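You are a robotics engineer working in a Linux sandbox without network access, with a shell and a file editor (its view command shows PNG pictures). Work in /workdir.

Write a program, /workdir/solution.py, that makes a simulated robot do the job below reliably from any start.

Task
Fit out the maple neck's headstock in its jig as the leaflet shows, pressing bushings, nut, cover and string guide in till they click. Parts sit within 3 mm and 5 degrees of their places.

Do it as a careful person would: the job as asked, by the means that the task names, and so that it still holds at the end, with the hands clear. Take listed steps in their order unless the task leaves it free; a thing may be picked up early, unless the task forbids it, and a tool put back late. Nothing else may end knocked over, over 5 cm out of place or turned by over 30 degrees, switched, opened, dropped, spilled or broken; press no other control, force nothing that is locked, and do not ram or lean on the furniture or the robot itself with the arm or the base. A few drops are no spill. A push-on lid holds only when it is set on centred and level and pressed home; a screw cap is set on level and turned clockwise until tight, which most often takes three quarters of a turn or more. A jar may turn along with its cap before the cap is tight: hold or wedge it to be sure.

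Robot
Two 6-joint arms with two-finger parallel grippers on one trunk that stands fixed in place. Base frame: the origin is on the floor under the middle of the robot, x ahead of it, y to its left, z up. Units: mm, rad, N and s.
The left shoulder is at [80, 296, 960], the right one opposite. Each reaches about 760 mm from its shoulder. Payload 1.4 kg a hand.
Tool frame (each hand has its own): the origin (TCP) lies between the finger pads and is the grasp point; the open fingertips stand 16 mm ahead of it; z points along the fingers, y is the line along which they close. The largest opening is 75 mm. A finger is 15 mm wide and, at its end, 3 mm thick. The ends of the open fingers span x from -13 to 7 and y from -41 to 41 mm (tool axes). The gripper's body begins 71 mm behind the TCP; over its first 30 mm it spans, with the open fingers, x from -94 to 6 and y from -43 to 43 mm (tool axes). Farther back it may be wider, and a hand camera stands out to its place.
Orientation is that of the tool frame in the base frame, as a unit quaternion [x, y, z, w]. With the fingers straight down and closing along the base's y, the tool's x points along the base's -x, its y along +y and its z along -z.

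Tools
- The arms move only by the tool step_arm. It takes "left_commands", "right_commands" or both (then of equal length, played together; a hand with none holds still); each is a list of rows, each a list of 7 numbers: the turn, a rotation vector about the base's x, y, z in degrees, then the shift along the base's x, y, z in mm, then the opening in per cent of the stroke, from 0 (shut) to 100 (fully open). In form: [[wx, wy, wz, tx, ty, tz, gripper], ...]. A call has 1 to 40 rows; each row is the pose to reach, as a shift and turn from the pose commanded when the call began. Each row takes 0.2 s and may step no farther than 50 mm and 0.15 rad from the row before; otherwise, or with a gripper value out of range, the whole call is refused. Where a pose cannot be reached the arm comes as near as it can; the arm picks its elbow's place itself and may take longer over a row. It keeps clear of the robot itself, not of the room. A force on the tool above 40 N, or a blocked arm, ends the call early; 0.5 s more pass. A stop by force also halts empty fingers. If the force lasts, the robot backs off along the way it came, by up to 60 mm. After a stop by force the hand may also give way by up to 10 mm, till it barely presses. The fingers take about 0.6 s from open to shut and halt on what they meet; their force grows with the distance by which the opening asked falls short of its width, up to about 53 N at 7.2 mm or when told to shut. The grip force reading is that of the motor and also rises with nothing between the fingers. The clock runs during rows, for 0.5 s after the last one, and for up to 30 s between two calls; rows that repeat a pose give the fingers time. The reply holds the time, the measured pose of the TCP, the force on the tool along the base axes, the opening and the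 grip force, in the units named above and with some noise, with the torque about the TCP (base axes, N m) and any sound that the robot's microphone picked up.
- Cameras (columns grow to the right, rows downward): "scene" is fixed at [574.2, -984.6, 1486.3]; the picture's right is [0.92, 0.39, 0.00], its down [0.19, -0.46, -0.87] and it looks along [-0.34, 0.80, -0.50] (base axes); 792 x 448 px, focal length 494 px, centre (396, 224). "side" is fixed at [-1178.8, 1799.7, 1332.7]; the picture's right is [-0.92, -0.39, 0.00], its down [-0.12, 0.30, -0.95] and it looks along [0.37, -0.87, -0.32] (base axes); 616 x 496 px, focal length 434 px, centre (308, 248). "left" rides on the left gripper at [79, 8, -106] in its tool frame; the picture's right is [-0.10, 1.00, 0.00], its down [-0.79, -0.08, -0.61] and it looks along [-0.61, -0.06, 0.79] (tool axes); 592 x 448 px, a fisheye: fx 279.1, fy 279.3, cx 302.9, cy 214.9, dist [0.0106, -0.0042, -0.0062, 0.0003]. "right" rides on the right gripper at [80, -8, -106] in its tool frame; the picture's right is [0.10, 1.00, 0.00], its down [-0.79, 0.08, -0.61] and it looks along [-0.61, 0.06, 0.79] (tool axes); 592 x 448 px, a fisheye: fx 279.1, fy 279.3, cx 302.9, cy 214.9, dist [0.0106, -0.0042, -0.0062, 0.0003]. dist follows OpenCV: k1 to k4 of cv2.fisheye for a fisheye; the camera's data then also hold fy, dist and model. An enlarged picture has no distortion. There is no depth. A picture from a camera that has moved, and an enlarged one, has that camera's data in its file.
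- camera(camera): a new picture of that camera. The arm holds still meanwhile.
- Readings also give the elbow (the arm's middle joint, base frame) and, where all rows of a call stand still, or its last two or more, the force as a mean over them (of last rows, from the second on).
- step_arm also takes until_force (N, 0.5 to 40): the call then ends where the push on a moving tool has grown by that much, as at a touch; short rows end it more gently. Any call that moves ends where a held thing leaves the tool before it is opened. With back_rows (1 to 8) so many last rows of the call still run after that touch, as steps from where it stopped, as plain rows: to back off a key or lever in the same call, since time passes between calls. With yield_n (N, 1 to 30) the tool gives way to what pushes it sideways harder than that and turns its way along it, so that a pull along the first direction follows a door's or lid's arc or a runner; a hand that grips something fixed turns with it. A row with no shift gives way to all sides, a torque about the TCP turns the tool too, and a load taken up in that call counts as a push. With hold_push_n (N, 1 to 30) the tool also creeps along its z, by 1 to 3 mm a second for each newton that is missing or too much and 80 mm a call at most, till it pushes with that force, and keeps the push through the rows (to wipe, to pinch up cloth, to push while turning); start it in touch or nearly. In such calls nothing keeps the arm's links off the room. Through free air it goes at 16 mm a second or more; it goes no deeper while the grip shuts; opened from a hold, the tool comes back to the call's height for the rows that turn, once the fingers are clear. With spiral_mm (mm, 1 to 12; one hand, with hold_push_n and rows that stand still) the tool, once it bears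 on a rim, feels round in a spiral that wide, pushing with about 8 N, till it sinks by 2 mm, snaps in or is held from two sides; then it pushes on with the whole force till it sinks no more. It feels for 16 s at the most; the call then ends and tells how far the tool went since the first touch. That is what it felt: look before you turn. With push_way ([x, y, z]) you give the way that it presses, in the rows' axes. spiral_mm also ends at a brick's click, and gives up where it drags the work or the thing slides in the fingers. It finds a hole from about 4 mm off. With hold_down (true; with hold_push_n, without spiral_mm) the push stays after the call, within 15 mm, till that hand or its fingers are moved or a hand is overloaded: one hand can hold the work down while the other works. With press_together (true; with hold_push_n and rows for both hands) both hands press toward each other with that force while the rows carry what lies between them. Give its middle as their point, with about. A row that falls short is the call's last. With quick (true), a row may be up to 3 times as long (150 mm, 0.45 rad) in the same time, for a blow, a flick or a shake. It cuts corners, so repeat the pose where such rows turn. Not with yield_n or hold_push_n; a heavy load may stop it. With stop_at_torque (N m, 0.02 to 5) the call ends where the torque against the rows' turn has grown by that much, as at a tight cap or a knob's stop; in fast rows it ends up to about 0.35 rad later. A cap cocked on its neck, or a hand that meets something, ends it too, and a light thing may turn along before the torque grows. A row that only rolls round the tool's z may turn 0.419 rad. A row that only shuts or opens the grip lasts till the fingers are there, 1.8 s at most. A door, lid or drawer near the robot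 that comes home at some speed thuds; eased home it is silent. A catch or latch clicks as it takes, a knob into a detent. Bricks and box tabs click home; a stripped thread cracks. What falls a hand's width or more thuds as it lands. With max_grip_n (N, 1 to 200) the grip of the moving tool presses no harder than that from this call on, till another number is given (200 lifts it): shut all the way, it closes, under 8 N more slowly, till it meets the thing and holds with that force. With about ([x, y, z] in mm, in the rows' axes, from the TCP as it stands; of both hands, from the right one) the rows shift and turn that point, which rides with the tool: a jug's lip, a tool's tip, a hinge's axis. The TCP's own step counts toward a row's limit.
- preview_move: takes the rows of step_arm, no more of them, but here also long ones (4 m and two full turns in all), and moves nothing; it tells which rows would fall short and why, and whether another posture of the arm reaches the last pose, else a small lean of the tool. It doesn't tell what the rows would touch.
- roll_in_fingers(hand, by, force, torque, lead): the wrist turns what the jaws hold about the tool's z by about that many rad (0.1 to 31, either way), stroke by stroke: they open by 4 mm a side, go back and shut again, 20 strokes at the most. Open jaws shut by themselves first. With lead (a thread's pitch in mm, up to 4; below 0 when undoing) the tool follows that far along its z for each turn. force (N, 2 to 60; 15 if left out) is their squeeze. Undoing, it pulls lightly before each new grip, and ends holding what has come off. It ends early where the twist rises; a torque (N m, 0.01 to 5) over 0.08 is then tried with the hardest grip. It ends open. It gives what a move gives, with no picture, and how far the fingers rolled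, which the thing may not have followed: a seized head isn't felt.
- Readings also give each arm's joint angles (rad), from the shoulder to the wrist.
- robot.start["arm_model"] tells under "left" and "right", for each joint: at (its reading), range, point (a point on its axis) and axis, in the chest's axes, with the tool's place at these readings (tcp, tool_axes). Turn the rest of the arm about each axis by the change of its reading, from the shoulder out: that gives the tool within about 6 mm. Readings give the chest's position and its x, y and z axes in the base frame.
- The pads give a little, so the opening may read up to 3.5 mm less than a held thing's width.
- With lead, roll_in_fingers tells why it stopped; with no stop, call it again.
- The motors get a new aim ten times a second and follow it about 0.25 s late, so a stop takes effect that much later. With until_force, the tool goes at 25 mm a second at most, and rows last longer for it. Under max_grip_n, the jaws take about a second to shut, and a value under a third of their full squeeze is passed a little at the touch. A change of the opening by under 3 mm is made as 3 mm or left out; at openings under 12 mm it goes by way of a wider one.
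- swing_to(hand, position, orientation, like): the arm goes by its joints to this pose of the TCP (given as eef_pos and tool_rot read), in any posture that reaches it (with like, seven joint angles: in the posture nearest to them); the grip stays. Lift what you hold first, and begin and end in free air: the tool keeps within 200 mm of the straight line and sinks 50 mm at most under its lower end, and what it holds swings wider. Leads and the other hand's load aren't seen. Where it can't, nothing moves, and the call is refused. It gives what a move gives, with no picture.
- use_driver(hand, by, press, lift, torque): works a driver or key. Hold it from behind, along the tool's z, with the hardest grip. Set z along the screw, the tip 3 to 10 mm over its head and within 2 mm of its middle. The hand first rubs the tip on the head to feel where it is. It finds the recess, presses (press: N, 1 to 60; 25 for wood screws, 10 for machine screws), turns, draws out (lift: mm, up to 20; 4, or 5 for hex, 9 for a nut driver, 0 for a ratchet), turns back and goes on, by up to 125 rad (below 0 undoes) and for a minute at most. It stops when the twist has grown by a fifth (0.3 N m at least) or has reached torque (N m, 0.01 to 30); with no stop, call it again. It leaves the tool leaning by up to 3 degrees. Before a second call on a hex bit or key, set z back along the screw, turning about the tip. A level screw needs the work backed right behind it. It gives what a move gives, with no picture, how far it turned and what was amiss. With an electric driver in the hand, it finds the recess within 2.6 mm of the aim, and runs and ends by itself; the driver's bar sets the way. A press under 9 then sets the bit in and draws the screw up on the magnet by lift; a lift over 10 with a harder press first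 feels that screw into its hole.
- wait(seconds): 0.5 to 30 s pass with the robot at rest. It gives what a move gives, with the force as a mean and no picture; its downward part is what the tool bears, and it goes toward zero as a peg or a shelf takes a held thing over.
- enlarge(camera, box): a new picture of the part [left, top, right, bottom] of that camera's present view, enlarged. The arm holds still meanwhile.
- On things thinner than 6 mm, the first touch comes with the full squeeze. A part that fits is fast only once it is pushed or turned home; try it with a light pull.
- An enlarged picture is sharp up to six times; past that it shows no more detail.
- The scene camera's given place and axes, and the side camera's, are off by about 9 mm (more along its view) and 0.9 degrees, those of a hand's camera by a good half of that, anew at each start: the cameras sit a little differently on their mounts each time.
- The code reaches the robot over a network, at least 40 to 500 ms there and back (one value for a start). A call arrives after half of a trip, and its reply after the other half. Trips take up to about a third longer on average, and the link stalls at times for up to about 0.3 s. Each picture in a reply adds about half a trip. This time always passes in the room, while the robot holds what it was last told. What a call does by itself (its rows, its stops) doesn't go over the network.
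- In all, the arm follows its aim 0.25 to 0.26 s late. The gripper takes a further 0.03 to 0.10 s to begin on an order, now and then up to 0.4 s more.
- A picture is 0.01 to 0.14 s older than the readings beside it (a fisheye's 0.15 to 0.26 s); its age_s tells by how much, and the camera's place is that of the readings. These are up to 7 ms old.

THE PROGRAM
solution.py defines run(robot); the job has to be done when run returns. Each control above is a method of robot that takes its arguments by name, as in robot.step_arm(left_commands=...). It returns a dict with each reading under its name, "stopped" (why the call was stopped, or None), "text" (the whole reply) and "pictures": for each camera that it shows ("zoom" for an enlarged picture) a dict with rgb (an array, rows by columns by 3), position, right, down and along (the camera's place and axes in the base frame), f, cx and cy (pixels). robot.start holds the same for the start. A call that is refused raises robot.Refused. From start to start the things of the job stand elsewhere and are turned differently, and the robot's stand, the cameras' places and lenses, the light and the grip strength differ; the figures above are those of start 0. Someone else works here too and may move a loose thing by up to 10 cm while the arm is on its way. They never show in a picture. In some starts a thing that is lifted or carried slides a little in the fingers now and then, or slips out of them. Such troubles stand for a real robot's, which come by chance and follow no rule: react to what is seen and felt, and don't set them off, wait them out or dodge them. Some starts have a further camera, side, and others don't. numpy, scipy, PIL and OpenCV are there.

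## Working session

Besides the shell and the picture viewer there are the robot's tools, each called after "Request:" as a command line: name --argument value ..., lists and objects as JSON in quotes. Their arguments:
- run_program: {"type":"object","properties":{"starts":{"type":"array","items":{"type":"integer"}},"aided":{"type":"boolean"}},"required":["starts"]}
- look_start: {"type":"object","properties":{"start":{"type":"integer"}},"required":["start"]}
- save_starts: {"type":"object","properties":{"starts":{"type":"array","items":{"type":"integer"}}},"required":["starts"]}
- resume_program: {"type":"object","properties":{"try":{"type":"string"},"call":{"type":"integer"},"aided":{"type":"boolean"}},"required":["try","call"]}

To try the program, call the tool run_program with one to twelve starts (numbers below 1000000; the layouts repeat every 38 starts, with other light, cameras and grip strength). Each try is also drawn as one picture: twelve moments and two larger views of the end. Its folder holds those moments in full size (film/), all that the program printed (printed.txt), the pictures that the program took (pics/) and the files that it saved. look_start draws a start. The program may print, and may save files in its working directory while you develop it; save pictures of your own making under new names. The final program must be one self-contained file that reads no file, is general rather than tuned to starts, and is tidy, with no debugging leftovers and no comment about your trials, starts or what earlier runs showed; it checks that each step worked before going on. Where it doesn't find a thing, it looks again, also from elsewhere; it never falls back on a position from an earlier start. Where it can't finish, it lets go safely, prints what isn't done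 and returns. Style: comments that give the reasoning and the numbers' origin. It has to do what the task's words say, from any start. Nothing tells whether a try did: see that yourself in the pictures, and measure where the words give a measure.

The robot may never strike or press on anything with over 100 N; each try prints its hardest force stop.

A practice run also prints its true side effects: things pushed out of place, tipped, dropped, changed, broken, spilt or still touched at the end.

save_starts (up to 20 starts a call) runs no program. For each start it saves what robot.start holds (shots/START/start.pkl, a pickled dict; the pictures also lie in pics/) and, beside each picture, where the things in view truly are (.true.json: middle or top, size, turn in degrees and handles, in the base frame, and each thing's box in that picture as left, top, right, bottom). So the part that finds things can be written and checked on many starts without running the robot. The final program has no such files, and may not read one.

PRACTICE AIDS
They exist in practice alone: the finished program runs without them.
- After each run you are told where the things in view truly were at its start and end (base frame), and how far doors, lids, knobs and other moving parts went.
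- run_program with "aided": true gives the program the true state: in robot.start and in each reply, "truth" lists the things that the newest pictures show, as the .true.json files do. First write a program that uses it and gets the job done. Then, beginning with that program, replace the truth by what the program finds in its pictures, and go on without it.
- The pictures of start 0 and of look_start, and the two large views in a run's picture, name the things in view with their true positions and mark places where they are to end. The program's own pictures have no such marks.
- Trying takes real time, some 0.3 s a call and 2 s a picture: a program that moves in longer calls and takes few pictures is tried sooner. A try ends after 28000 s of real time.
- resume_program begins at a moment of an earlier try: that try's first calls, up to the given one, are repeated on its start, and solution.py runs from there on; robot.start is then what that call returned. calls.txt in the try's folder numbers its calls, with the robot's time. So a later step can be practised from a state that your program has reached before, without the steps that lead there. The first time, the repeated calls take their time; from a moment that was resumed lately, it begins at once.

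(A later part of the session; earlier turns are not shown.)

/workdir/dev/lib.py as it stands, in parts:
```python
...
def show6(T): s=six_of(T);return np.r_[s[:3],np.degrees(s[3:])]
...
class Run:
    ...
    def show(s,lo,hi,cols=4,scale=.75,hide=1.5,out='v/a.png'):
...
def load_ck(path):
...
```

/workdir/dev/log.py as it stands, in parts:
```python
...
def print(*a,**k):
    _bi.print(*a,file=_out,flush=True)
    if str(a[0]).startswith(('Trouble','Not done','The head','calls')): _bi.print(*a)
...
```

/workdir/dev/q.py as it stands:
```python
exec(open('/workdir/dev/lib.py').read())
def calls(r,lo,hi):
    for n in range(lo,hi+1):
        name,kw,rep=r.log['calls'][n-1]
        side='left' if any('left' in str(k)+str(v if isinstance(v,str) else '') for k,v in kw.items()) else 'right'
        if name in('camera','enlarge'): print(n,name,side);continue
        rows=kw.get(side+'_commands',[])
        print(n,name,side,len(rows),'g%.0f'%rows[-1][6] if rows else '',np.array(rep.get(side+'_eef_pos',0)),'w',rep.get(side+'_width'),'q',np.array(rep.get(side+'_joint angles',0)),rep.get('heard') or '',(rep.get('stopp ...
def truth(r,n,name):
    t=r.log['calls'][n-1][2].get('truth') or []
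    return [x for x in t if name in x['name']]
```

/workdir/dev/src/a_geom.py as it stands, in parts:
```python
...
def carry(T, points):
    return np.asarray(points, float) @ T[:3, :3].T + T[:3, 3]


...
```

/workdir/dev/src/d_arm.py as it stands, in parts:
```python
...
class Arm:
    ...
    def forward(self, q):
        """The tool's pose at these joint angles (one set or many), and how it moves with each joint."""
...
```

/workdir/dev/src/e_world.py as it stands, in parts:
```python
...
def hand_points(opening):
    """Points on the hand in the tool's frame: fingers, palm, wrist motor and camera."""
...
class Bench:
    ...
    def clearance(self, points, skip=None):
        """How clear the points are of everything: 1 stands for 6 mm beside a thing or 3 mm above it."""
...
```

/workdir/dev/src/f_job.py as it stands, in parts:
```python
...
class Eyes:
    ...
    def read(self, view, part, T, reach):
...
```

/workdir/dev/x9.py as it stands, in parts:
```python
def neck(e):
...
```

```bash
cd /workdir; cat dev/src/c_vision.py | sed -n 1,202p
```

```text
# --------------------------------------------------------------------------- seeing

def to_pixels(lens, points):
    """Pixel places of points given in the camera's frame; (0, 0) is the first pixel's middle."""
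    x, y, z = np.moveaxis(points, -1, 0)
    if 'dist' in lens:
        radius = np.hypot(x, y) + 1e-9
        angle = np.arctan2(radius, z)
        gain = angle * np.polyval(np.r_[lens['dist'][::-1], 1], angle ** 2) / radius
    else:
        gain = 1 / np.maximum(z, 1e-3)
    return np.stack([lens['cx'] + lens['f'] * gain * x, lens['cy'] + lens.get('fy', lens['f']) * gain * y], -1) - 0.5


def sample(image, pixels):
    return cv2.remap(image, pixels.astype('f4'), None, cv2.INTER_LINEAR)


def tones(rgb):
    """Lightness and yellowness as logarithms, which keep their contrast in a shadow."""
    return np.stack([np.log(rgb.mean(-1) + 40) * 1.4,
                     np.log((rgb[..., :2].mean(-1) + 12) / (rgb[..., 2] + 12)) * 1.2], -1)


class View:
    """A picture, the pose of the camera that took it, and the mask of its usable pixels."""

    def __init__(self, picture, T):
        self.lens, self.T = picture, T
        self.rgb = cv2.GaussianBlur(picture['rgb'].astype('f4'), (0, 0), 0.7)
        self.uncover()

    def uncover(self):
        self.clear = np.zeros(self.rgb.shape[:2], 'u1')
        self.clear[4:-4, 4:-4] = 1

    def project(self, points):
        return to_pixels(self.lens, carry(inv(self.T), points))

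    def cover(self, shape, T, margin=1.0, floor=-np.inf):
        """Rule out the pixels that a shape hides (above `floor`), and `margin` mm round them."""
        for solid in shape.solids:
            points = carry(T, solid.outline(carry(inv(T), self.T[:3, 3]), 3.0)[0])
            points = points[carry(inv(self.T), points)[:, 2] > 20]  # the rest lies far outside the picture
            if len(points) < 3 or points[:, 2].max() < floor:
                continue
            points[:, 2] = np.maximum(points[:, 2], floor)
            scale = self.lens['f'] / norm(points.mean(0) - self.T[:3, 3])
            outline = cv2.convexHull(np.clip(self.project(points), -9000, 9000).round().astype('i4'))
            cv2.fillConvexPoly(self.clear, outline, 0)
            cv2.polylines(self.clear, [outline], True, 0, int(2 * margin * scale) + 1)

    def edges(self, shape, T, floor=-np.inf):
        """The shape's edges that should show here: points, tones, pixels, outward normals."""
        points, way, tone = shape.edges(carry(inv(T), self.T[:3, 3]))
        world = carry(T, points)
        pixels = self.project(world)
        along = unit(self.project(carry(T, points + 0.01 * way)) - pixels)
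        keep = (sample(self.clear, np.clip(pixels, -9, 9000)[None])[0] > 0) & (world[:, 2] > floor)
        distance = norm(world - self.T[:3, 3])
        keep &= distance < 2.5 * distance[keep].min(initial=np.inf)  # the far ones of a slanting view blur together
        return points[keep], tone[keep], pixels[keep], along[keep][:, ::-1] * (-1, 1)


def find_edges(view, pixels, normals, tone, reach):
    """For each pixel, how far along its normal the nearest good edge lies, and how strong it is."""
    stride = np.maximum(reach / 12, 0.5)[:, None]
    offsets = np.arange(-16, 17) * stride
    line = pixels[:, None] + offsets[..., None] * normals[:, None]
    along = normals[:, None, ::-1] * (-1, 1) * np.maximum(stride, 0.8)[..., None]
    rgb = np.mean([sample(view.rgb, line + k * along) for k in range(-2, 3)], 0, float)
    # A logarithm would pull a blurred edge toward its dark side, so its tangent is used here.
    mean = rgb.mean(1, keepdims=True)
    profile = (tones(mean + 0.01 * (rgb - mean)) - tones(mean)) * 100
    drop = (profile[:, :-4] + profile[:, 1:-3] - profile[:, 3:-1] - profile[:, 4:]) / 2
    plain = norm(drop)
    known = np.any(tone, axis=1)[:, None]
    strength = np.where(known, 0.75 * np.maximum((drop * tone[:, None]).sum(-1), 0) + 0.25 * plain, plain)
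    strength *= sample(view.clear, line[:, 2:-2]) > 0
    left, middle, right = strength[:, :-2], strength[:, 1:-1], strength[:, 2:]
    peak = offsets[:, 3:-3] + 0.5 * stride * (left - right) / np.minimum(left + right - 2 * middle, -1e-6)
    merit = np.sqrt(middle) * (middle >= np.maximum(left, right)) * np.exp(-(peak / reach[:, None]) ** 2)
    pick = np.arange(len(pixels)), merit.argmax(1)
    return peak[pick], middle[pick] * (merit[pick] > 0)


class Fit:
    """A shape's pose from its edges in the views, starting at T, which is known to within `spread`.

    T: the pose found. info: what the pictures alone tell of it (inverse covariance of a nudge in
    the shape's frame). support: the share of the expected edges that are there. count: their number.
    """

    def __init__(self, shape, views, T, spread, reach=2.0, floor=-np.inf, frame=None):
        # `spread` holds in `frame`, if one is given. The 7th unknown: edges that all lie a little outside.
        local = np.eye(4) if frame is None else inv(frame) @ T
        about = np.eye(7)
        about[:3, :3] = about[3:6, 3:6] = local[:3, :3]
        about[:3, 3:6] = np.cross(local[:3, 3], local[:3, :3].T).T
        prior = about.T @ np.diag(np.r_[spread, 0.1] ** -2.0) @ about
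        self.T, self.info, self.support, self.count = T, np.zeros((6, 6)), 0.0, 0
        for radius in np.geomspace(reach, 0.5, 5).tolist() + [0.5]:
            rows = [self.measure(shape, view, radius, floor) for view in views]
            slope, miss, strength = (np.concatenate(column) for column in zip(*rows))
            if len(miss) < 8:
                return
            drift = np.r_[six_of(inv(T) @ self.T), 0]
            step = np.zeros(7)
            for _ in range(6):
                rest = miss - slope @ step
                # Edges are good to about 0.06 mm, but neighbours err alike: 40 count in full at most.
                weight = (strength / (strength + 0.08)) ** 2 / (1 + (3 * rest / radius) ** 2) ** 2
                weight *= min(1, 40 / len(miss)) / (0.06 * radius / 0.5) ** 2
                info = slope.T @ (slope * weight[:, None])
                step = np.linalg.solve(info + prior, slope.T @ (weight * miss) - prior @ drift)
            self.T = self.T @ nudge(step)
        self.info = info[:6, :6] - np.outer(info[6, :6], info[6, :6]) / (info[6, 6] + prior[6, 6])
        self.support = np.mean((np.abs(miss - slope @ step) < 0.25) & (strength > 0.05))
        self.count = len(miss)

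    @property
    def merit(self):
        """Edges found less edges missed, to compare poses that show different edges."""
        return self.count * (2 * self.support - 1)

    def measure(self, shape, view, radius, floor):
        points, tone, pixels, normals = view.edges(shape, self.T, floor)
        if not len(points):
            return np.zeros((0, 7)), np.zeros(0), np.zeros(0)
        moved = view.project(carry(self.T, points[:, None] + 0.01 * np.eye(3))) - pixels[:, None]
        pull = (moved * normals[:, None]).sum(-1) / 0.01  # pixels along the normal for each mm
        scale = norm(pull)
        offset, strength = find_edges(view, pixels, normals, tone, np.maximum(radius * scale, 2.0))
        slope = np.c_[pull, np.cross(points, pull), scale] / scale[:, None]
        return slope, offset / scale, strength


def search(shape, view, poses, reach, grain=1.0, floor=-np.inf):
    """Slide the shape level, up to `reach` mm from each of the poses (which share one place).

    Gives the best pose and the share of the shape's edges that it explains. The picture is
    resampled on a level plane, `grain` mm a pixel, where sliding is a correlation.
    """
    eye = view.T[:3, 3]
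    drawn = []
    for T in poses:
        points, way, tone = shape.edges(carry(inv(T), eye))
        middle = np.array(view.clear.shape[::-1]) / 2
        keep = (np.abs(view.project(carry(T, points)) - middle) < 1.2 * middle).all(1)
        keep &= (carry(T, points)[:, 2] > floor) & (unit(eye - carry(T, points))[:, 2] > 0.15)  # not seen edge-on
        if keep.sum() < 8:
            return poses[0], 0.0
        drawn.append((carry(T, points[keep]), carry(T, (points + 0.01 * way)[keep]), tone[keep]))
    level = np.median(drawn[0][0][:, 2])

    def flatten(points):
        return (eye + (points - eye) * (level - eye[2]) / (points[:, 2:] - eye[2]))[:, :2] / grain

    every = flatten(np.vstack([d[0] for d in drawn]))
    low, pad = np.floor(every.min(0)).astype(int), int(reach / grain)
    size = np.ceil(every.max(0)).astype(int) - low + 1
    x, y = np.meshgrid(*(np.arange(a - pad, a + n + pad) * grain for a, n in zip(low, size)), indexing='ij')
    pixels = np.clip(view.project(np.dstack([x, y, np.full(x.shape, level)])), -9, 9000)
    blur = 0.4 * grain * view.lens['f'] / norm(drawn[0][0].mean(0) - eye)
    image = cv2.GaussianBlur(tones(sample(cv2.GaussianBlur(view.rgb, (0, 0), blur), pixels)), (0, 0), 1.0)
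    clear = cv2.erode(sample(view.clear, pixels), np.ones((5, 5), 'u1')).astype('f4')
    gx, gy = np.gradient(image, axis=(0, 1))
    # Every clear edge counts alike, so that a faint outline that fits beats a bright one that doesn't.
    gain = clear / np.sqrt((gx ** 2 + gy ** 2).sum(-1) + 0.04 ** 2)
    gx, gy = gx * gain[..., None], gy * gain[..., None]
    fields = [*np.moveaxis(np.dstack([gx, gy]), -1, 0), (gx ** 2 - gy ** 2).sum(-1), (2 * gx * gy).sum(-1), clear]
    best, found = -1.0, poses[0]
    for T, (points, ahead, tone) in zip(poses, drawn):
        place = flatten(points)
        tx, ty = unit(flatten(ahead) - place).T
        plain = ~np.any(tone, axis=1)
        weights = [*(-ty * tone.T), *(tx * tone.T), plain * (ty ** 2 - tx ** 2), plain * -2 * tx * ty, tx * 0 + 1]
        sums = []
        for field, weight in zip(fields, weights):
            stamp = np.zeros(size, 'f4')
            np.add.at(stamp, tuple((place.round().astype(int) - low).T), weight)
            sums.append(cv2.matchTemplate(field.astype('f4'), stamp, cv2.TM_CCORR) if weight.any() else 0)
        score = sum(sums[:-1]) / np.maximum(sums[-1], min(0.7 * len(place), 200))
        if score.max() > best:
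            i, j = np.unravel_index(score.argmax(), score.shape)
            best, found = score.max(), shift((i - pad) * grain, (j - pad) * grain) @ T
    return found, best


def spots(view, centre, reach, tone, size):
    """Places within `reach` of `centre`, at its height, where a patch under `size` mm has this tone."""
    x, y = np.meshgrid(*(np.arange(c - reach, c + reach) for c in centre[:2]), indexing='ij')
    places = np.dstack([x, y, np.full(x.shape, centre[2])])
    pixels = np.clip(view.project(places), -9, 9000)
    image = (tones(sample(view.rgb, pixels)) @ tone).astype('f4')
    clear = cv2.erode(sample(view.clear, pixels), np.ones((5, 5), 'u1')) > 0
    image[~clear] = np.median(image[clear]) if clear.any() else 0
    disc = cv2.getStructuringElement(cv2.MORPH_ELLIPSE, (size, size))
    image = cv2.GaussianBlur(cv2.morphologyEx(image, cv2.MORPH_TOPHAT, disc), (0, 0), size / 7)
    peaks = (image >= cv2.dilate(image, disc)) & (image > 0.12) & clear
    return places[peaks][np.argsort(-image[peaks])]
```

```bash
cd /workdir; sed -n 818,860p runs/052_start125/dev.txt | grep -v "   hint" | cut -c1-200; sed -n 985,1010p runs/052_start125/dev.txt | grep -v "   hint" | cut -c1-200; sed -n 1,172p dev/src/b_shapes.py
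```

```text
Trouble with the string guide: no string guide is to be found where the hands can take it.
Traceback (most recent call last):
  File "solution.py", line 2213, in run
    steps[0][1]()
    ~~~~~~~~~~~^^
  File "solution.py", line 2205, in <lambda>
    ('the string guide', lambda: self.fit_on_neck(GUIDES))]
                                 ~~~~~~~~~~~~~~~~^^^^^^^^
  File "solution.py", line 2175, in fit_on_neck
    self.fill(kind, self.bench.neck, seats, np.mean(seats, 0)[:3, 3])
    ~~~~~~~~~^^^^^^^^^^^^^^^^^^^^^^^^^^^^^^^^^^^^^^^^^^^^^^^^^^^^^^^^
  File "solution.py", line 2149, in fill
    self.install(kind, base, seat)
    ~~~~~~~~~~~~^^^^^^^^^^^^^^^^^^
  File "solution.py", line 1850, in install
    if self.carry_out(*self.plan(kind, base.T @ seat), base):
                       ~~~~~~~~~^^^^^^^^^^^^^^^^^^^^^
  File "solution.py", line 1801, in plan
    raise Hopeless(f'no {kind.name} is to be found where the hands can take it')
<run_path>.Hopeless: no string guide is to be found where the hands can take it
scan right [ 575.08 -383.26  740.  ] 10
   inspect string guide [ 571.11 -407.82  804.43    0.07  172.8     7.01] [ 569.71 -404.68  804.38    4.13  173.54    3.37] lean 172 0.38 0.15
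   inspect string guide [ 559.57 -398.5   791.36  -93.76   49.85   92.91] [ 558.98 -405.04  794.05 -101.93   60.07   81.75] lean 90 0.70 0.51
   inspect string guide [ 555.13 -349.14  804.52    0.19 -166.82    3.35] [ 555.84 -352.34  804.51    0.69 -165.46    9.02] lean 167 0.57 0.44
   inspect string guide [ 489.11 -386.55  759.      0.01  179.98    0.03] [ 489.4  -383.25  759.      0.01  179.94    0.03] lean 180 0.31 0.16
scan right [ 433.86 -414.83  740.  ] 10
  File "solution.py", line 2149, in fill
    self.install(kind, base, seat)
    ~~~~~~~~~~~~^^^^^^^^^^^^^^^^^^
  File "solution.py", line 1857, in install
    raise Failure(mishap)
<run_path>.Failure: the right hand is kept from its place
   see string guide [ 421.43 -157.49  741.46  -13.29   73.57   13.3 ] 0.79 172
move string guide [ 421.43 -157.49  741.46  -13.29   73.57   13.3 ] cost 1.60 right [ 533.79 -335.55  777.1     0.12   -0.03  -44.2 ] True tilt 65 lean 75
   see string guide [ 420.06 -158.06  741.43  -13.45   73.04   13.22] 0.81 189
   land 14 [-0.46  0.48 -7.99] [ 0.4 -1.1 -3.5]
MISHAP the right hand is kept from its place
   see string guide [ 420.77 -157.36  741.55  -13.39   73.72   13.16] 0.80 174
move string guide [ 420.77 -157.36  741.55  -13.39   73.72   13.16] cost 1.50 right [ 533.79 -335.55  777.1     0.12   -0.03  -44.2 ] True tilt 65 lean 75
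   see string guide [ 420.17 -158.1   741.41  -13.25   73.08   13.53] 0.79 189
   land 14 [-1.08 -0.02 -7.76] [-0.68 -1.8  -3.5 ]
MISHAP the right hand is kept from its place
   see string guide [ 421.04 -157.7   741.51  -13.27   73.64   13.69] 0.77 173
move string guide [ 421.04 -157.7   741.51  -13.27   73.64   13.69] cost 2.46 right [ 533.79 -335.55  777.1     0.12   -0.03  -44.2 ] True tilt 65 lean 75
   see string guide [ 420.03 -157.99  741.36  -12.45   73.13   14.65] 0.80 189
   land 14 [-0.8  -0.38 -9.04] [ 1.57 -0.13 -3.5 ]
MISHAP the right hand is kept from its place
   see string guide [ 421.37 -157.6   741.44  -12.23   73.72   15.17] 0.80 173
move string guide [ 421.37 -157.6   741.44  -12.23   73.72   15.17] cost 3.24 right [ 533.79 -335.55  777.1     0.12   -0.03  -44.2 ] True tilt 64 lean 74
   see string guide [ 420.14 -158.13  741.4   -12.2    73.48   15.13] 0.83 190
   land 14 [-0.13 -0.23 -8.02] [-1.04 -1.2  -3.5 ]
MISHAP the right hand is kept from its place

# --------------------------------------------------------------------------- shapes
# A tone says how the inside of an edge differs from its outside: (lighter, yellower).
GOLD, WHITE, STEEL, BLACK = (-0.2, 1.0), (0.6, -0.8), (0.0, -1.0), (-0.8, -0.6)
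LIGHTER, DARKER, ANY = (1.0, 0.0), (-1.0, 0.0), (0.0, 0.0)


def trace(corners, step, closed=True):
    """Points about `step` apart along a polygon, with the direction of travel at each."""
    corners = np.array(corners, float)
    if closed:
        corners = np.vstack([corners, corners[:1]])
    legs = np.diff(corners, axis=0)
    ends = np.cumsum(norm(legs))
    count = max(2, int(ends[-1] / step))
    at = (np.arange(count) + 0.5) * ends[-1] / count
    leg = np.searchsorted(ends, at)
    way = unit(legs[leg])
    return corners[leg + 1] - way * (ends[leg] - at)[:, None], way


def mark(corners, tone, step=1.0, closed=True):
    """An edge drawn on a level face, running anticlockwise as seen from above."""
    return *trace(corners, step, closed), tone


def ring(x, y, z, radius, count=32):
    angle = np.arange(count) * 2 * np.pi / count
    return np.c_[x + radius * np.cos(angle), y + radius * np.sin(angle), np.full(count, z)]


def oblong(x, y, z, size_x, size_y):
    return [(x + i * size_x / 2, y + j * size_y / 2, z) for i, j in ((-1, -1), (1, -1), (1, 1), (-1, 1))]


def lathe(*profile):
    """Points of a body of revolution about z, from (radius, height) pairs."""
    return np.vstack([ring(0, 0, z, radius) for radius, z in profile])


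def block(low, high, radius=0.0):
    """Points of a box whose edges are rounded with this radius."""
    corners = np.array(list(itertools.product(*zip(np.add(low, radius), np.subtract(high, radius)))))
    ball = unit(np.array([v for v in itertools.product((-2, -1, 0, 1, 2), repeat=3) if 2 in np.abs(v)], float))
    return (corners[:, None] + radius * ball).reshape(-1, 3)


class Solid:
    """A convex body."""

    def __init__(self, points, tone=ANY):
        hull = ConvexHull(points)
        self.points = hull.points[hull.vertices]
        self.planes = np.unique(hull.equations.round(3), axis=0)
        self.tone = tone

    def outline(self, eye, step):
        """Its silhouette from `eye`, running anticlockwise as seen from there."""
        ahead = unit(self.points.mean(0) - eye)
        right = unit(np.cross(ahead, (0.3, 0.5, 0.81)))
        rays = self.points - eye
        flat = np.c_[rays @ right, rays @ np.cross(right, ahead)] / (rays @ ahead)[:, None]
        return trace(self.points[cv2.convexHull(1000 * flat.astype('f4'), returnPoints=False).ravel()], step)

    def crossed(self, eye, points):
        """How far along each ray from `eye` (1 is at its point) the body begins; inf on a miss."""
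        height = self.planes[:, :3] @ eye + self.planes[:, 3]
        rate = (points - eye) @ self.planes[:, :3].T
        at = -height / np.where(np.abs(rate) < 1e-9, 1e-9, rate)
        enter, leave = np.where(rate < 0, at, 0).max(1), np.where(rate >= 0, at, np.inf).min(1)
        return np.where(enter < leave, enter, np.inf)


class Shape:
    """Convex solids, of which the silhouette shows (a point every `step` mm), and marks.

    `bulk` lists the convex bodies that the hand must keep clear of, where these are not the solids.
    """

    def __init__(self, solids=(), marks=(), step=1.0, bulk=None):
        self.solids, self.marks, self.step = list(solids), list(marks), step
        self.bulk = [np.array(body, float) for body in bulk or [solid.points for solid in self.solids]]
        self.points = np.vstack([solid.points for solid in self.solids] + [edge[0] for edge in self.marks])

    def bottom(self, T):
        """The height of its lowest point at pose(s) T."""
        return (T[..., 2, :3] @ self.points.T).min(-1) + T[..., 2, 3]

    def holds_any(self, points):
        return any(((points @ solid.planes[:, :3].T + solid.planes[:, 3]).max(1) < 0).any() for solid in self.solids)

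    def edges(self, eye):
        """Points, directions and tones of the edges seen from `eye` (in the shape's own frame)."""
        # A mark at height 0 lies on the underside.
        found = [edge for edge in self.marks if (edge[0][0, 2] < eye[2]) == (edge[0][0, 2] > 0) or not self.solids]
        for solid in self.solids:
            points, way = solid.outline(eye, self.step)
            keep = np.ones(len(points), bool)
            for other in self.solids:
                if other is not solid:
                    # An edge in front of a solid of its own colour shows as little as a hidden one.
                    keep &= other.crossed(eye, points) > (1e9 if other.tone == solid.tone else 1)
            found.append((points[keep], way[keep], solid.tone))
        return (np.vstack([f[0] for f in found]), np.vstack([f[1] for f in found]),
                np.vstack([np.tile(f[2], (len(f[0]), 1)) for f in found]))


def colour_all(tone, *bodies):
    return [Solid(points, tone) for points in bodies]


# All sizes below were measured from enlarged pictures, in mm. Heights count from the bench's top,
# which the calibration holds at BENCH.
BENCH = 740.0

# Neck: the origin lies on its underside, below the middle pair of holes; y points to the heel.
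HEADSTOCK, FRETBOARD, NUT_END, HEEL = 14.0, 26.0, 118.0, 578.0
HOLES = [(x, y) for x in (-21, 21) for y in (-38, 0, 38)]
GUIDE_HOLE, COVER_SLOT, NUT_SLOT = (0, 19), (0, 76), (0, 114.7)
FRETS = NUT_END + 648 * (1 - 2 ** (-np.arange(20) / 12))
DOTS = [(x, FRETS[n - 1:n + 1].mean()) for n in (3, 5, 7, 9, 12, 15, 17, 19) for x in ((-11, 11) if n == 12 else (0,))]
RIM = [(12, -68), (28, -63), (34, -52), (36, 58)]
NECK = Shape(
    [Solid([(side * half, y, z) for side in (-1, 1) for half, y in ((21.5, NUT_END), (29, HEEL))
            for z in (20.5, FRETBOARD)], BLACK)],
    [mark(ring(x, y, HEADSTOCK, 5.1), DARKER) for x, y in HOLES]
    + [mark(ring(*GUIDE_HOLE, HEADSTOCK, 2.25), DARKER), mark(oblong(*COVER_SLOT, HEADSTOCK, 8.8, 16.7), DARKER),
       mark([(x, y, HEADSTOCK) for x, y in [(-x, y) for x, y in RIM[::-1]] + RIM], ANY, 3.0, closed=False)]
    + [mark(ring(x, y, FRETBOARD + 0.3, 2.93), LIGHTER, 0.7) for x, y in DOTS], step=5.0,
    bulk=[block((-36, -68, 0), (36, 94, HEADSTOCK)), block((-23, 102, 0), (23, 111, 24.6)),
          block((-26, NUT_END, 0), (26, 350, FRETBOARD)), block((-29, 350, 0), (29, HEEL, FRETBOARD))])

# Jig: the origin lies on the bench, below the middle of the plate; y points to the cradle.
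PLATE, POCKET, NECK_SEAT = 22.0, 17.0, 30.0
JIG = Shape(marks=[mark(oblong(x, y, PLATE, 22.9, 18.9), ANY, 1.5) for x, y in HOLES]
            + [mark(oblong(0, 0, PLATE, 80, 120), WHITE, 2.0)],
            bulk=[block((-40, -62, 0), (40, 580, 10)), block((-40, -60, 0), (40, 60, PLATE)),
                  block((-40, 508, 0), (40, 568, 42))]
            # The leaflet's stand leans away behind the jig.
            + [block((65 + 0.55 * z, -20, 0), (400, 540, z + 40)) for z in range(0, 320, 40)])
CRADLE = Shape(marks=[mark(oblong(x, 538, 42, 8, 60), ANY, 1.5) for x in (-35.5, 35.5)])  # in the jig's frame

# Rack: the origin lies on the bench, below the cover's place. It stands beside the jig.
RACK_TOP, RACK_BY_JIG = 12.0, shift(-100, 368)
PINS = [(0, 50 + 37 * k) for k in range(6)]
RACK = Shape(marks=[mark(oblong(0, 80, RACK_TOP, 40, 350), ANY, 2.0)],
             bulk=[block((-20, -95, 0), (20, 255, RACK_TOP))] + [ring(x, y, RACK_TOP + 6, 2.5, 8) for x, y in PINS])

# Loose parts: the origin is the middle of the underside.
HEAD = Shape(colour_all(GOLD, block((-10.8, -8.8, 0), (10.8, 8.8, 13), 1.5), lathe((2.9, 12), (2.9, 39.2), (2.1, 40)),
                        carry(shift(z=9) @ spin(y=90), lathe((2.4, 10), (2.4, 26))))
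             + [Solid(block((23, -9, 6), (37, 9, 12), 2.9), WHITE)], step=0.8)
POST = Shape(colour_all(GOLD, lathe((2.9, 12), (2.9, 39.2), (2.1, 40))), [mark(ring(0, 0, 40, 2.1), ANY, 0.4)], step=0.4)
BUSHING = Shape(colour_all(GOLD, lathe((7.1, 6.4), (7.1, 10.2), (6.6, 10.7)), lathe((4.4, 0), (4.75, 0.4), (4.75, 6.9))),
                [mark(ring(0, 0, z, 3.7), ANY, 0.5) for z in (0, 10.7)], step=0.4)
NUT = Shape([Solid(block((-21.5, -3, 0), (21.5, 3, 10.8), 0.7), WHITE)],
            [mark(oblong(x, 0, 10.8, 0.9, 4.6), DARKER, 1.1) for x in np.arange(-17.5, 18, 7)], step=0.6)
COVER = Shape(colour_all(BLACK, block((-12, -15, 7.3), (12, 15, 11), 0.8), block((-4, -8, 0), (4, 8, 7.8), 0.4)),
              [mark(oblong(0, 0, 0, 7.6, 15.6), ANY, 0.6)], step=0.6)
GUIDE = Shape(colour_all(ANY, lathe((6, 13.5), (6, 17.5), (4.5, 19)), lathe((3.5, 8), (3.5, 14)), lathe((2, 0), (2, 8.5))),
              [mark(ring(0, 0, 19, 4.5), ANY, 0.4)], step=0.4)

# Gripper, in the tool's frame. A finger's sections: z, from and to in x, from and to beyond the opening.
FINGER = [(14.3, -7.4, 5.85, 0, 2.8), (-12.4, -28.2, 5.7, 0.45, 7.6), (-46.7, -51.1, 5.9, 2.5, 21.6), (-72, -80, 6, 2.5, 33)]
PALM = Shape([Solid(block((-94, -48, -130), (8, 48, -58)))])


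@functools.lru_cache(64)
def fingers(opening):
    sections = [[[(x, side * (opening / 2 + y), z) for x in (x0, x1) for y in (y0, y1)] for z, x0, x1, y0, y1 in FINGER]
                for side in (-1, 1)]
    return Shape([Solid(a + b, DARKER) for finger in sections for a, b in zip(finger, finger[1:])], step=0.7)
```

```bash
cd /workdir; cat dev/lib.py; cat > /tmp/a.py <<'E'
exec(open('/workdir/dev/q.py').read())
r=Run('/workdir/runs/052_start125')
n=len(r.log['calls'])
calls(r,n-45,n)
E
python3 /tmp/a.py | cut -c1-200
```

```text
import sys,glob,pickle,os,json,time
from PIL import Image,ImageDraw
for _f in sorted(glob.glob('/workdir/dev/src/*.py')): exec(compile(open(_f).read(),_f,'exec'))
np.set_printoptions(precision=2,suppress=True,linewidth=170)
def overlay(view,items,text='',floor=-1e9,out=None):
    a=np.array(view.lens['rgb']);a=np.where(view.clear[...,None]>0,a,(a*0.6+[0,0,70]).astype('u1'))
    im=Image.fromarray(a.astype('u1'));d=ImageDraw.Draw(im)
    for k,(sh,T) in enumerate(items):
        for u in view.edges(sh,T,floor)[2]: d.rectangle([u[0],u[1],u[0]+1,u[1]+1],fill=['red','lime','cyan','magenta'][k%4])
    d.text((3,3),text,fill='red')
    return im
def sheet(ims,cols,out='v/a.png',scale=1):
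    w=max(i.width for i in ims);h=max(i.height for i in ims);M=Image.new('RGB',(w*cols,h*((len(ims)+cols-1)//cols)))
    for k,i in enumerate(ims): M.paste(i,(k%cols*w,k//cols*h))
    if scale!=1: M=M.resize((int(M.width*scale),int(M.height*scale)),Image.LANCZOS)
    M.save(out)
def sfm_views():
    st,V,X=pickle.load(open('/workdir/dev/sfm3.pkl','rb'));Q,t,s=pickle.load(open('/workdir/dev/align.pkl','rb'))
    for v in V:
        T=np.eye(4);T[:3,3]=s*Q@v['P']+t;T[:3,:3]=Q@v['Rt'];v['T']=T
    return st,V
def camT(c):
    T=np.eye(4);T[:3,:3]=Rotation.from_matrix(np.array([c['right'],c['down'],c['along']]).T).as_matrix();T[:3,3]=c['position'];return T
def show6(T): s=six_of(T);return np.r_[s[:3],np.degrees(s[3:])]
from scipy.optimize import least_squares
from scipy.spatial import cKDTree
def measure(build,p0,views,fixed=(),reaches=(1.5,1,.6,.4,.3),floor=-1e9,quiet=False,sig=None):
    """build(p) -> list of (shape,T) or per-view list via callable; refines parameters"""
    names=[k for k in p0 if k not in fixed];x=np.array([p0[k] for k in names],float);x00=x.copy()
    P=lambda x:type('P',(),{**p0,**dict(zip(names,x))})
    def contours(x):
        items=build(P(x));out=[]
        for i,v in enumerate(views):
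            it=items(i) if callable(items) else items
            e=[(v.edges(sh,T,floor),T) for sh,T in it]
            out.append((np.vstack([a[2] for a,T in e]),np.vstack([a[3] for a,T in e]),np.vstack([a[1] for a,T in e]),np.concatenate([v.lens['f']/carry(inv(v.T)@T,a[0])[:,2] for a,T in e])))
        return out
    for rg in reaches:
        M=[]
        for v,(px,n,tone,sc) in zip(views,contours(x)):
            if len(px)<3: M.append(None);continue
            d,s=find_edges(v,px,n,tone,np.maximum(rg*sc,2));ok=s>0.06
            M.append((px[ok]+d[ok,None]*n[ok],px[ok],n[ok],sc[ok]))
        def res(x):
            r=[]
            for m,(px,n,tone,sc) in zip(M,contours(x)):
                if m is None or not len(m[0]): continue
                j=cKDTree(np.c_[px,n*8]).query(np.c_[m[1],m[2]*8])[1]
                nn=unit(n[j]+m[2]);r.append(((m[0]-px[j])*nn).sum(1)/m[3]*np.minimum(1,m[3]/5))
            return np.concatenate(r)
        r0=res(x);J=np.array([np.clip((res(x+0.05*e)-res(x-0.05*e))/0.1,-30,30) for e in np.eye(len(x))]).T;dx=np.zeros(len(x))
        for _ in range(10):
            w=1/(1+((r0+J@dx)/(rg/3))**2)**2;H=J.T@(J*w[:,None])+0.05*np.eye(len(x));dx=-np.linalg.solve(H,J.T@(r0*w)+0.05*(x-x00))
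        x=x+dx
    sd=np.sqrt(np.diag(np.linalg.inv(H)))*0.15
    if not quiet: print(len(r0),'pts med %.3f'%np.median(np.abs(r0+J@dx)),' '.join('%s=%.2f%s'%(k,v,'(%.1f)'%s if s>0.1 else '') for k,v,s in zip(names,x,sd)))
    return P(x)
def crop(view,items,P,mm,out=440,floor=-1e9,text=''):
    u=view.project(np.array(P,float));h=mm*view.lens['f']/norm(view.T[:3,3]-P)
    im=Image.fromarray(view.lens['rgb']).transform((out,out),Image.EXTENT,(u[0]-h+.5,u[1]-h+.5,u[0]+h+.5,u[1]+h+.5),Image.BICUBIC);d=ImageDraw.Draw(im)
    for k,(sh,T) in enumerate(items):
        for q in (view.edges(sh,T,floor)[2]-u+h)*out/2/h: d.rectangle([q[0]-.5,q[1]-.5,q[0]+.5,q[1]+.5],fill=['red','lime','cyan','magenta'][k%4])
    d.text((2,2),text,fill='red');return im
class Run:
    def __init__(s,n):
        s.dir=n if os.path.isdir(str(n)) else sorted(glob.glob('/workdir/runs/%03d_*'%int(n)))[0]
        s.log=pickle.load(open(s.dir+'/log.pkl','rb'))
        fs=[f for f in sorted(glob.glob(s.dir+'/pics/*.png'),key=lambda f:int(os.path.basename(f).split('_')[0])) if not os.path.basename(f).startswith('000_')]
        s.info={v['n']:v for v in s.log['views']};s.files={}
        k=max(0,len(fs)-len(s.log['views']))
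        for v in s.log['views']:
            if k<len(fs): s.files[v['n']]=fs[k];k+=1
    def view(s,n,hide=None):
        v=s.info[n];w=View(dict(v['lens'],rgb=np.array(Image.open(s.files[n]).convert('RGB'))),v['T']);w.tool=v['tool'];w.width=v['width'];w.n=n;w.side=v['side'];w.state=v['state']
        if hide is not None: hide_fingers(w,hide)
        return w
    def fits(s,lo=0,hi=1e9): return [f for f in s.log['notes'] if f['kind']=='fit' and lo<=f['views'][-1]<=hi]
    def show(s,lo,hi,cols=4,scale=.75,hide=1.5,out='v/a.png'):
        ims=[]
        for n in s.info:
            if lo<=n<=hi:
                fs=[f for f in s.fits(n,n) if f['shape']!='?']
                best={}
                for f in fs: best[f['shape'],tuple((f['T'][:2,3]/15).round())]=f
                ims.append(overlay(s.view(n,hide),[(globals()[f['shape']],f['T']) for f in best.values()],'%d '%n+' '.join('%s %.2f/%d'%(f['shape'],f['support'],f['count']) for f in best.values())))
        sheet(ims,cols,out,scale)
def load_ck(path):
    G=globals()
    class U(pickle.Unpickler):
        def persistent_load(s,n): return None if n=='robot' else G[n]
        def find_class(s,m,n):
            if m in('<run_path>','solution','__main__'):
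                o=G[n.split('.')[0]]
                for a in n.split('.')[1:]: o=getattr(o,a)
                return o
            return super().find_class(m,n)
    return U(open(path,'rb')).load()
1958 enlarge right
1959 step_arm right 12 g55 [ 381.3 -153.7  964.8] w 41.7 q [0.36 0.41 0.   1.38 1.29 1.54 0.42]  
1960 camera right
1961 enlarge right
1962 enlarge right
1963 enlarge right
1964 enlarge right
1965 enlarge right
1966 enlarge right
1967 enlarge right
1968 enlarge right
1969 enlarge right
1970 enlarge right
1971 enlarge right
1972 enlarge right
1973 enlarge right
1974 enlarge right
1975 enlarge right
1976 step_arm right 17 g55 [ 428.6 -163.4  826.9] w 41.7 q [0.26 0.64 0.   1.59 0.91 1.59 1.19]  
1977 enlarge right
1978 step_arm right 23 g55 [ 429.3 -146.8  825. ] w 41.7 q [ 0.38  0.73  0.    1.44  0.93  1.48 -0.26]  
1979 enlarge right
1980 step_arm right 15 g41 [ 427.  -153.8  796.2] w 30.6 q [0.34 1.03 0.   1.07 1.25 1.5  0.09]  
1981 enlarge right
1982 step_arm right 14 g41 [ 437.  -155.2  821.4] w 30.6 q [0.31 0.74 0.   1.45 0.9  1.54 0.37]  
1983 enlarge right
1984 step_arm right 15 g41 [ 428.3 -152.9  797. ] w 30.6 q [0.34 1.04 0.   1.06 1.26 1.49 0.08]  
1985 step_arm right 5 g41 [ 426.2 -152.3  775.9] w 30.6 q [0.35 1.13 0.   0.99 1.29 1.52 0.1 ]  
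1986 step_arm right 5 g41 [ 428.7 -151.7  772.3] w 30.6 q [0.35 1.13 0.   1.   1.26 1.52 0.11]  
1987 step_arm right 5 g41 [ 429.  -151.4  772.3] w 30.6 q [0.35 1.13 0.   0.99 1.27 1.52 0.11]  
1988 step_arm right 5 g41 [ 429.2 -151.1  773.5] w 30.6 q [0.35 1.14 0.   0.97 1.28 1.51 0.11]  
1989 step_arm right 5 g41 [ 429.3 -152.1  772.1] w 30.6 q [0.35 1.13 0.   1.   1.26 1.52 0.11]  
1990 step_arm right 5 g41 [ 429.7 -152.7  771.9] w 30.6 q [0.35 1.13 0.   1.   1.25 1.52 0.11]  
1991 step_arm right 5 g41 [ 429.5 -152.5  772.5] w 30.6 q [0.35 1.13 0.   0.99 1.27 1.52 0.1 ]  
1992 step_arm right 5 g41 [ 429.3 -152.1  772.3] w 30.6 q [0.35 1.13 0.   1.   1.26 1.52 0.11]  
1993 step_arm right 5 g41 [ 429.2 -152.2  772.2] w 30.6 q [0.35 1.13 0.   1.   1.26 1.52 0.1 ]  
1994 step_arm right 5 g41 [ 429.  -152.2  772. ] w 30.6 q [0.35 1.13 0.   1.   1.26 1.52 0.11]  
1995 step_arm right 5 g41 [ 428.9 -152.1  772.3] w 30.6 q [0.35 1.13 0.   1.   1.26 1.52 0.11]  
1996 step_arm right 5 g41 [ 428.9 -152.2  771.8] w 30.6 q [0.35 1.12 0.   1.01 1.25 1.52 0.11]  
1997 step_arm right 5 g41 [ 428.9 -152.2  771.9] w 30.6 q [0.35 1.13 0.   1.   1.26 1.53 0.11]  
1998 step_arm right 5 g41 [ 428.8 -152.2  772.5] w 30.6 q [0.35 1.13 0.   0.99 1.27 1.52 0.11]  
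1999 step_arm right 5 g41 [ 429.2 -153.   771.8] w 30.6 q [0.35 1.12 0.   1.01 1.25 1.52 0.1 ]  
2000 step_arm right 2 g41 [ 428.7 -152.9  772.7] w 30.6 q [0.35 1.12 0.   1.01 1.25 1.52 0.1 ]  
2001 step_arm right 1 g55 [ 427.9 -153.1  773.3] w 41.7 q [0.35 1.12 0.   1.01 1.26 1.52 0.1 ]  
2002 step_arm right 8 g55 [ 428.1 -152.2  807. ] w 41.7 q [0.35 1.07 0.   0.97 1.35 1.52 0.1 ]  
2003 step_arm right 20 g55 [ 297.4 -395.5  955.1] w 41.7 q [-0.36  0.13  0.    1.79  1.25  1.53 -0.3 ]  
```

```bash
cd /workdir; cat > /tmp/a.py <<'E'
exec(open('/workdir/dev/q.py').read())
r=Run('/workdir/runs/052_start125')
r.show(1977,1983,4,0.75)
print(truth(r,1983,'guide'))
E
python3 /tmp/a.py | cut -c1-400
```

```text
[{'name': 'silver string guide', 'centre': [423.0, -153.0, 744.0], 'size': [12.0, 12.0, 19.0], 'yaw': -77.0, 'tilt': 73, 'foot_top_z': [735.0, 754.0]}]
```

View /workdir/v/a.png

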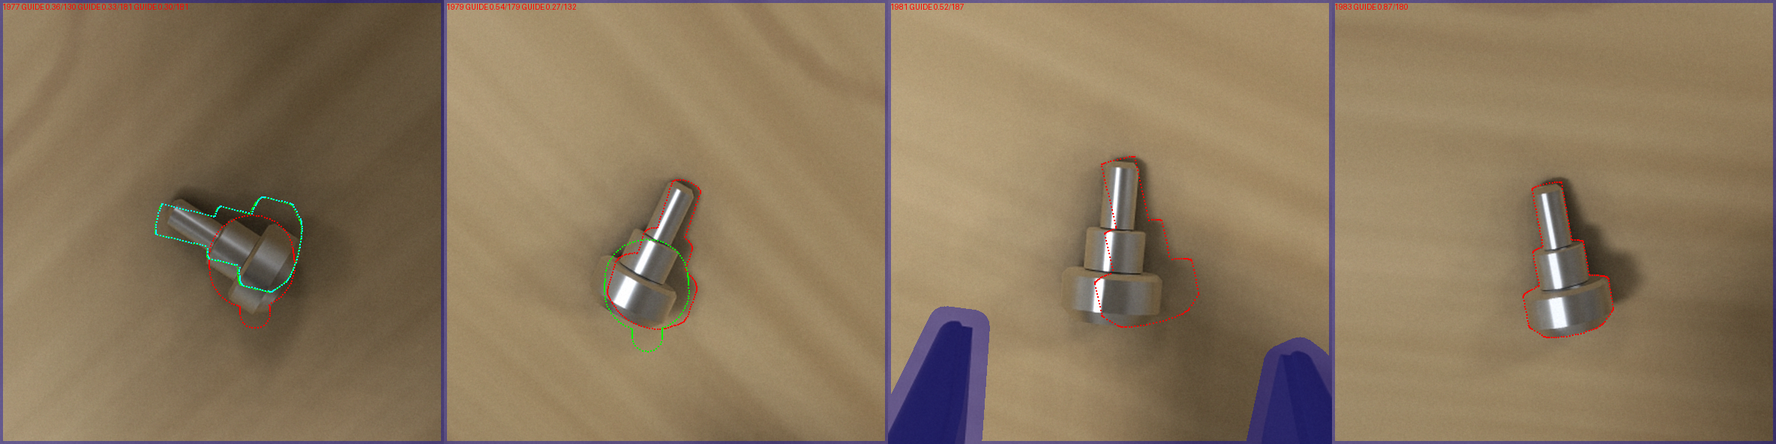

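```bash
cd /workdir; cat > /tmp/a.py <<'E'
exec(open('/workdir/dev/q.py').read())
r=Run('/workdir/runs/052_start125')
job=load_ck('/workdir/runs/052_start125/ck_6.pkl')
for nt in r.log['notes']:
    if nt['kind']=='run' and nt['n'] in (1985,1986,1987,1999):
        T=nt['tool'];print(nt['n'],T[:3,3],'z',T[:3,2],'y',T[:3,1],'aim-q',(nt['aims'][-1]-nt['q'])*1000)
P=carry(T,hand_points(31));c=job.bench.clearance(P)
for k in np.argsort(c)[:6]: print(hand_points(31)[k],P[k],c[k])
print(show6(job.bench.neck.T),show6(job.bench.rack.T))
print(r.log['calls'][1998][2]['text'])
print(r.log['calls'][1982][2]['truth'])
E
python3 /tmp/a.py | cut -c1-1500
```

```text
1985 [ 433.6  -152.12  771.9 ] z [-0.21 -0.09 -0.97] y [-0.3   0.95 -0.02] aim-q [  2.92  20.74 -17.07   2.68  11.59   7.04]
1986 [ 436.03 -151.49  768.51] z [-0.19 -0.09 -0.98] y [-0.3   0.95 -0.03] aim-q [  2.75   5.08  -1.59 -22.55   8.33   3.8 ]
1987 [ 436.4  -151.15  768.55] z [-0.19 -0.09 -0.98] y [-0.3   0.96 -0.03] aim-q [  1.31   7.88   7.46 -34.41   8.68   2.4 ]
1999 [ 436.64 -152.77  768.15] z [-0.18 -0.08 -0.98] y [-0.3   0.95 -0.03] aim-q [  2.33   6.88  11.35 -29.01   8.32   4.93]
[-38.62 -29.47 -28.  ] [ 486.71 -167.49  788.64] 3.1156207458896383
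[-38.62 -12.88 -28.  ] [ 481.78 -151.66  788.19] 3.8989542581543994
[-7.4 18.3 14.3] [ 435.52 -134.39  752.17] 4.056522649595347
[-7.4 11.5 14.3] [ 437.54 -140.89  752.35] 4.117414836294112
[ -7.4 -11.5  14.3] [ 444.37 -162.84  752.97] 4.3233737030693264
[-2.98 18.3  14.3 ] [ 431.38 -135.66  753.05] 4.3510293774633055
[ 534.06 -354.53  770.37    0.1    -0.07    0.8 ] [429.73  13.69 739.75  -0.     0.01   0.58]
time_s: 3697.6
left_eef_pos: [296.7, 396.7, 954.5]
left_tool_rot: [0.052, 0.999, -0.007, -0.006]
left_contact_force: [0.7, 1.0, 0.4]
left_moment: [-0.03, 0.01, -0.02]
left_width: 24.0
left_grasp_force: 0.0
left_joint angles: [-0.321, 0.106, 0.0, 1.815, 1.234, 1.562, -0.426]
left_elbow: [106.0, 315.1, 1221.8]
right_eef_pos: [429.2, -153.0, 771.8]
right_tool_rot: [-0.117, 0.986, -0.003, -0.122]
right_contact_force: [3.5, 1.4, 3.3]
right_moment: [0.02, -0.06, -0.02]
right_width: 30.6
right_grasp_force: 0.0
right_joint angles: [0.347, 1.122, 0.0, 1.012, 1.248, 1.52, 0.103]
right_elbow: [303.0, -212.1, 1074.1]
right joints allow a turn about the tool's z of: [1.92, -2.269]
chest position: [-0.1, 0.0, 960.0]
chest axes: [[1.0, 0.0, 0.0001], [0.0, 1.0, 0.0], [-0.0001, 0.0, 1.0]]
[{'name': 'fretted maple neck', 'centre': [526.0, -99.0, 784.0], 'size': [646.0, 72.0, 27.0], 'yaw': -90.0, 'tilt': 0, 'foot_top_z': [770.0, 797.0]}, {'name': 'gold machine head', 'centre': [491.0, -391.0, 777.0], 'size': [18.0, 48.0, 40.0], 'yaw': 90.0, 'tilt': 0, 'foot_top_z': [757.0, 797.0]}, {'name': 'gold machine head', 'centre': [559.0, -391.0, 777.0], 'size': [18.0, 48.0, 40.0], 'yaw': -90.0, 'tilt': 0, 'foot_top_z': [757.0, 797.0]}, {'name': 'gold machine head', 'centre': [491.0, -353.0, 777.0], 'size': [18.0, 48.0, 40.0], 'yaw': 90.0, 'tilt': 0, 'foot_top_z': [757.0, 797.0]}, {'name': 'gold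 machine head', 'centre': [559.0, -353.0, 777.0], 'size': [18.0, 48.0, 40.0], 'yaw': -90.0, 'tilt': 0, 'foot_top_z': [757.0, 797.0]}, {'name': 'gold machine head', 'centre': [559.0, -315.0, 777.0], 'size': [18.0, 48.0, 40.0], 'yaw': -90.0, 'tilt': 0, 'foot_top_z': [757.0, 797.0]}, {'name': 'gold machine head', 'centre': [491.0, -315.0, 777.0], 'size': [18.0, 48.0, 40.0], 'yaw': 90.0, 'tilt': 0, 'foot_top_z': [757.0, 797.0]}, {'name': 'gold bushing', 'centre': [505.0, -354.0, 783.0], 'size': [14.0, 14.0, 11.0], 'yaw': 165.0, 'tilt': 0, 'foot_top_z': [778.0, 789.0]}, {'name': 'gold bushing', 'centre': [505.0, -316.0, 783.0], 'size': [14.0, 14.0, 11.0], 'yaw': -45.0, 'tilt': 0, 'foot_top_z': [778.0, 789.0]}, {'name': 'gold bushing', 'centre': [505.0, -392.0, 783.0], 'size': [14.0, 14.0, 11.0], 'yaw': 171.0, 'tilt': 0, 'foot_top_z': [778.0, 789.0]}, {'name': 'gold bushing', 'centre': [
```

```bash
cd /workdir; cat > /tmp/a.py <<'E'
exec(open('/workdir/dev/q.py').read())
r=Run('/workdir/runs/052_start125')
job=load_ck('/workdir/runs/052_start125/ck_6.pkl');a=job.right
print(a.limits)
for nt in r.log['notes']:
    if nt['kind']=='run' and nt['n'] in (1984,1985,1986,1987,1988,1999):
        T=nt['tool'];print(nt['n'],T[:3,3],'q',nt['q'],'aim-q',(nt['aims'][-1]-nt['q'])*1000)
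        for q in nt['aims']: print('     ',q,show6(a.forward(q)[0])[:3],a.forward(q)[0][:3,2])
E
python3 /tmp/a.py | cut -c1-200; ls runs/052_start125/film | tail -3
```

```text
[[-2.58  3.02]
 [-1.54  2.06]
 [ 0.24  3.05]
 [-1.54  1.54]
 [ 0.03  3.11]
 [-2.06  2.06]]
1984 [ 435.81 -153.03  793.31] q [0.34 1.04 1.06 1.26 1.49 0.08] aim-q [  5.33  13.1   13.52 -15.45  -5.32  -7.55]
      [0.32 0.7  1.42 0.95 1.55 0.38] [ 441.32 -153.14  843.47] [ 0.07  0.05 -1.  ]
      [0.32 0.7  1.42 0.95 1.55 0.38] [ 441.32 -153.14  843.47] [ 0.07  0.05 -1.  ]
      [0.32 0.81 1.31 1.05 1.52 0.29] [ 435.   -152.87  828.66] [-0.04  0.04 -1.  ]
      [0.32 0.87 1.2  1.16 1.51 0.22] [ 433.68 -153.71  829.2 ] [-0.11  0.03 -0.99]
      [0.33 0.94 1.1  1.26 1.5  0.15] [ 431.5  -154.9   829.72] [-0.17  0.02 -0.98]
      [0.33 1.01 0.99 1.37 1.49 0.07] [ 428.45 -156.43  830.24] [-0.24  0.01 -0.97]
      [0.33 1.01 0.99 1.37 1.49 0.07] [ 428.45 -156.43  830.24] [-0.24  0.01 -0.97]
      [0.34 1.01 0.99 1.37 1.49 0.07] [ 426.26 -150.92  830.24] [-0.24  0.   -0.97]
      [0.34 1.02 1.03 1.31 1.49 0.07] [ 425.23 -151.25  813.35] [-0.24  0.   -0.97]
      [0.34 1.04 1.05 1.28 1.49 0.07] [ 424.97 -151.31  801.03] [-0.24  0.   -0.97]
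      [0.34 1.06 1.07 1.24 1.49 0.07] [ 424.71 -151.36  788.71] [-0.24  0.   -0.97]
      [0.34 1.06 1.07 1.24 1.49 0.07] [ 424.71 -151.36  788.71] [-0.24  0.   -0.97]
      [0.34 1.06 1.07 1.24 1.49 0.07] [ 424.71 -151.36  788.71] [-0.24  0.   -0.97]
      [0.34 1.06 1.07 1.24 1.49 0.07] [ 424.71 -151.36  788.71] [-0.24  0.   -0.97]
1985 [ 433.6  -152.12  771.9 ] q [0.35 1.13 0.99 1.29 1.52 0.11] aim-q [  2.92  20.74 -17.07   2.68  11.59   7.04]
      [0.35 1.1  1.01 1.28 1.52 0.1 ] [ 426.97 -152.82  781.9 ] [-0.25 -0.03 -0.97]
      [0.35 1.15 0.97 1.29 1.53 0.11] [ 426.88 -152.54  770.57] [-0.26 -0.05 -0.96]
      [0.35 1.15 0.97 1.29 1.53 0.11] [ 426.88 -152.54  770.57] [-0.26 -0.05 -0.96]
      [0.35 1.15 0.97 1.29 1.53 0.11] [ 426.88 -152.54  770.57] [-0.26 -0.05 -0.96]
      [0.35 1.15 0.97 1.29 1.53 0.11] [ 426.88 -152.54  770.57] [-0.26 -0.05 -0.96]
1986 [ 436.03 -151.49  768.51] q [0.35 1.13 1.   1.26 1.52 0.11] aim-q [  2.75   5.08  -1.59 -22.55   8.33   3.8 ]
      [0.33 1.19 0.93 1.31 1.48 0.07] [ 428.54 -155.57  763.95] [-0.3   0.   -0.95]
      [0.33 1.19 0.93 1.31 1.48 0.07] [ 428.54 -155.57  763.95] [-0.3   0.   -0.95]
      [0.35 1.14 0.97 1.26 1.51 0.1 ] [ 433.18 -150.42  771.46] [-0.24 -0.02 -0.97]
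      [0.35 1.14 1.   1.24 1.53 0.11] [ 432.97 -150.26  768.26] [-0.23 -0.04 -0.97]
      [0.35 1.14 1.   1.24 1.53 0.11] [ 432.97 -150.26  768.26] [-0.23 -0.04 -0.97]
1987 [ 436.4  -151.15  768.55] q [0.35 1.13 0.99 1.26 1.52 0.11] aim-q [  1.31   7.88   7.46 -34.41   8.68   2.4 ]
      [0.32 1.2  0.94 1.3  1.48 0.07] [ 428.38 -156.17  760.43] [-0.3   0.   -0.95]
      [0.32 1.2  0.94 1.3  1.48 0.07] [ 428.38 -156.17  760.43] [-0.3   0.   -0.95]
      [0.34 1.15 0.98 1.25 1.51 0.1 ] [ 433.13 -150.99  767.95] [-0.24 -0.02 -0.97]
      [0.35 1.14 1.   1.23 1.53 0.11] [ 432.91 -150.83  764.75] [-0.23 -0.04 -0.97]
      [0.35 1.14 1.   1.23 1.53 0.11] [ 432.91 -150.83  764.75] [-0.23 -0.04 -0.97]
1988 [ 436.39 -150.94  769.29] q [0.35 1.14 0.97 1.28 1.51 0.11] aim-q [  2.97  -4.92  34.08 -56.67  16.52   3.28]
      [0.32 1.19 0.94 1.3  1.48 0.07] [ 428.16 -156.65  760.43] [-0.3   0.   -0.95]
      [0.32 1.19 0.94 1.3  1.48 0.07] [ 428.16 -156.65  760.43] [-0.3   0.   -0.95]
      [0.34 1.15 0.98 1.25 1.51 0.1 ] [ 432.91 -151.49  767.93] [-0.24 -0.02 -0.97]
      [0.35 1.14 1.   1.23 1.53 0.11] [ 432.69 -151.33  764.73] [-0.23 -0.04 -0.97]
      [0.35 1.14 1.   1.23 1.53 0.11] [ 432.69 -151.33  764.73] [-0.23 -0.04 -0.97]
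1999 [ 436.64 -152.77  768.15] q [0.35 1.12 1.02 1.25 1.52 0.1 ] aim-q [  2.33   6.88  11.35 -29.01   8.32   4.93]
      [0.32 1.18 0.96 1.28 1.48 0.07] [ 426.34 -157.93  760.43] [-0.3   0.   -0.95]
      [0.32 1.18 0.96 1.28 1.48 0.07] [ 426.34 -157.93  760.43] [-0.3   0.   -0.95]
      [0.34 1.13 1.   1.24 1.51 0.1 ] [ 431.06 -152.81  767.86] [-0.24 -0.02 -0.97]
      [0.35 1.13 1.03 1.22 1.53 0.11] [ 430.84 -152.66  764.66] [-0.23 -0.04 -0.97]
      [0.35 1.13 1.03 1.22 1.53 0.11] [ 430.84 -152.66  764.66] [-0.23 -0.04 -0.97]
09_2900s.png
10_3219s.png
11_3707s.png
```

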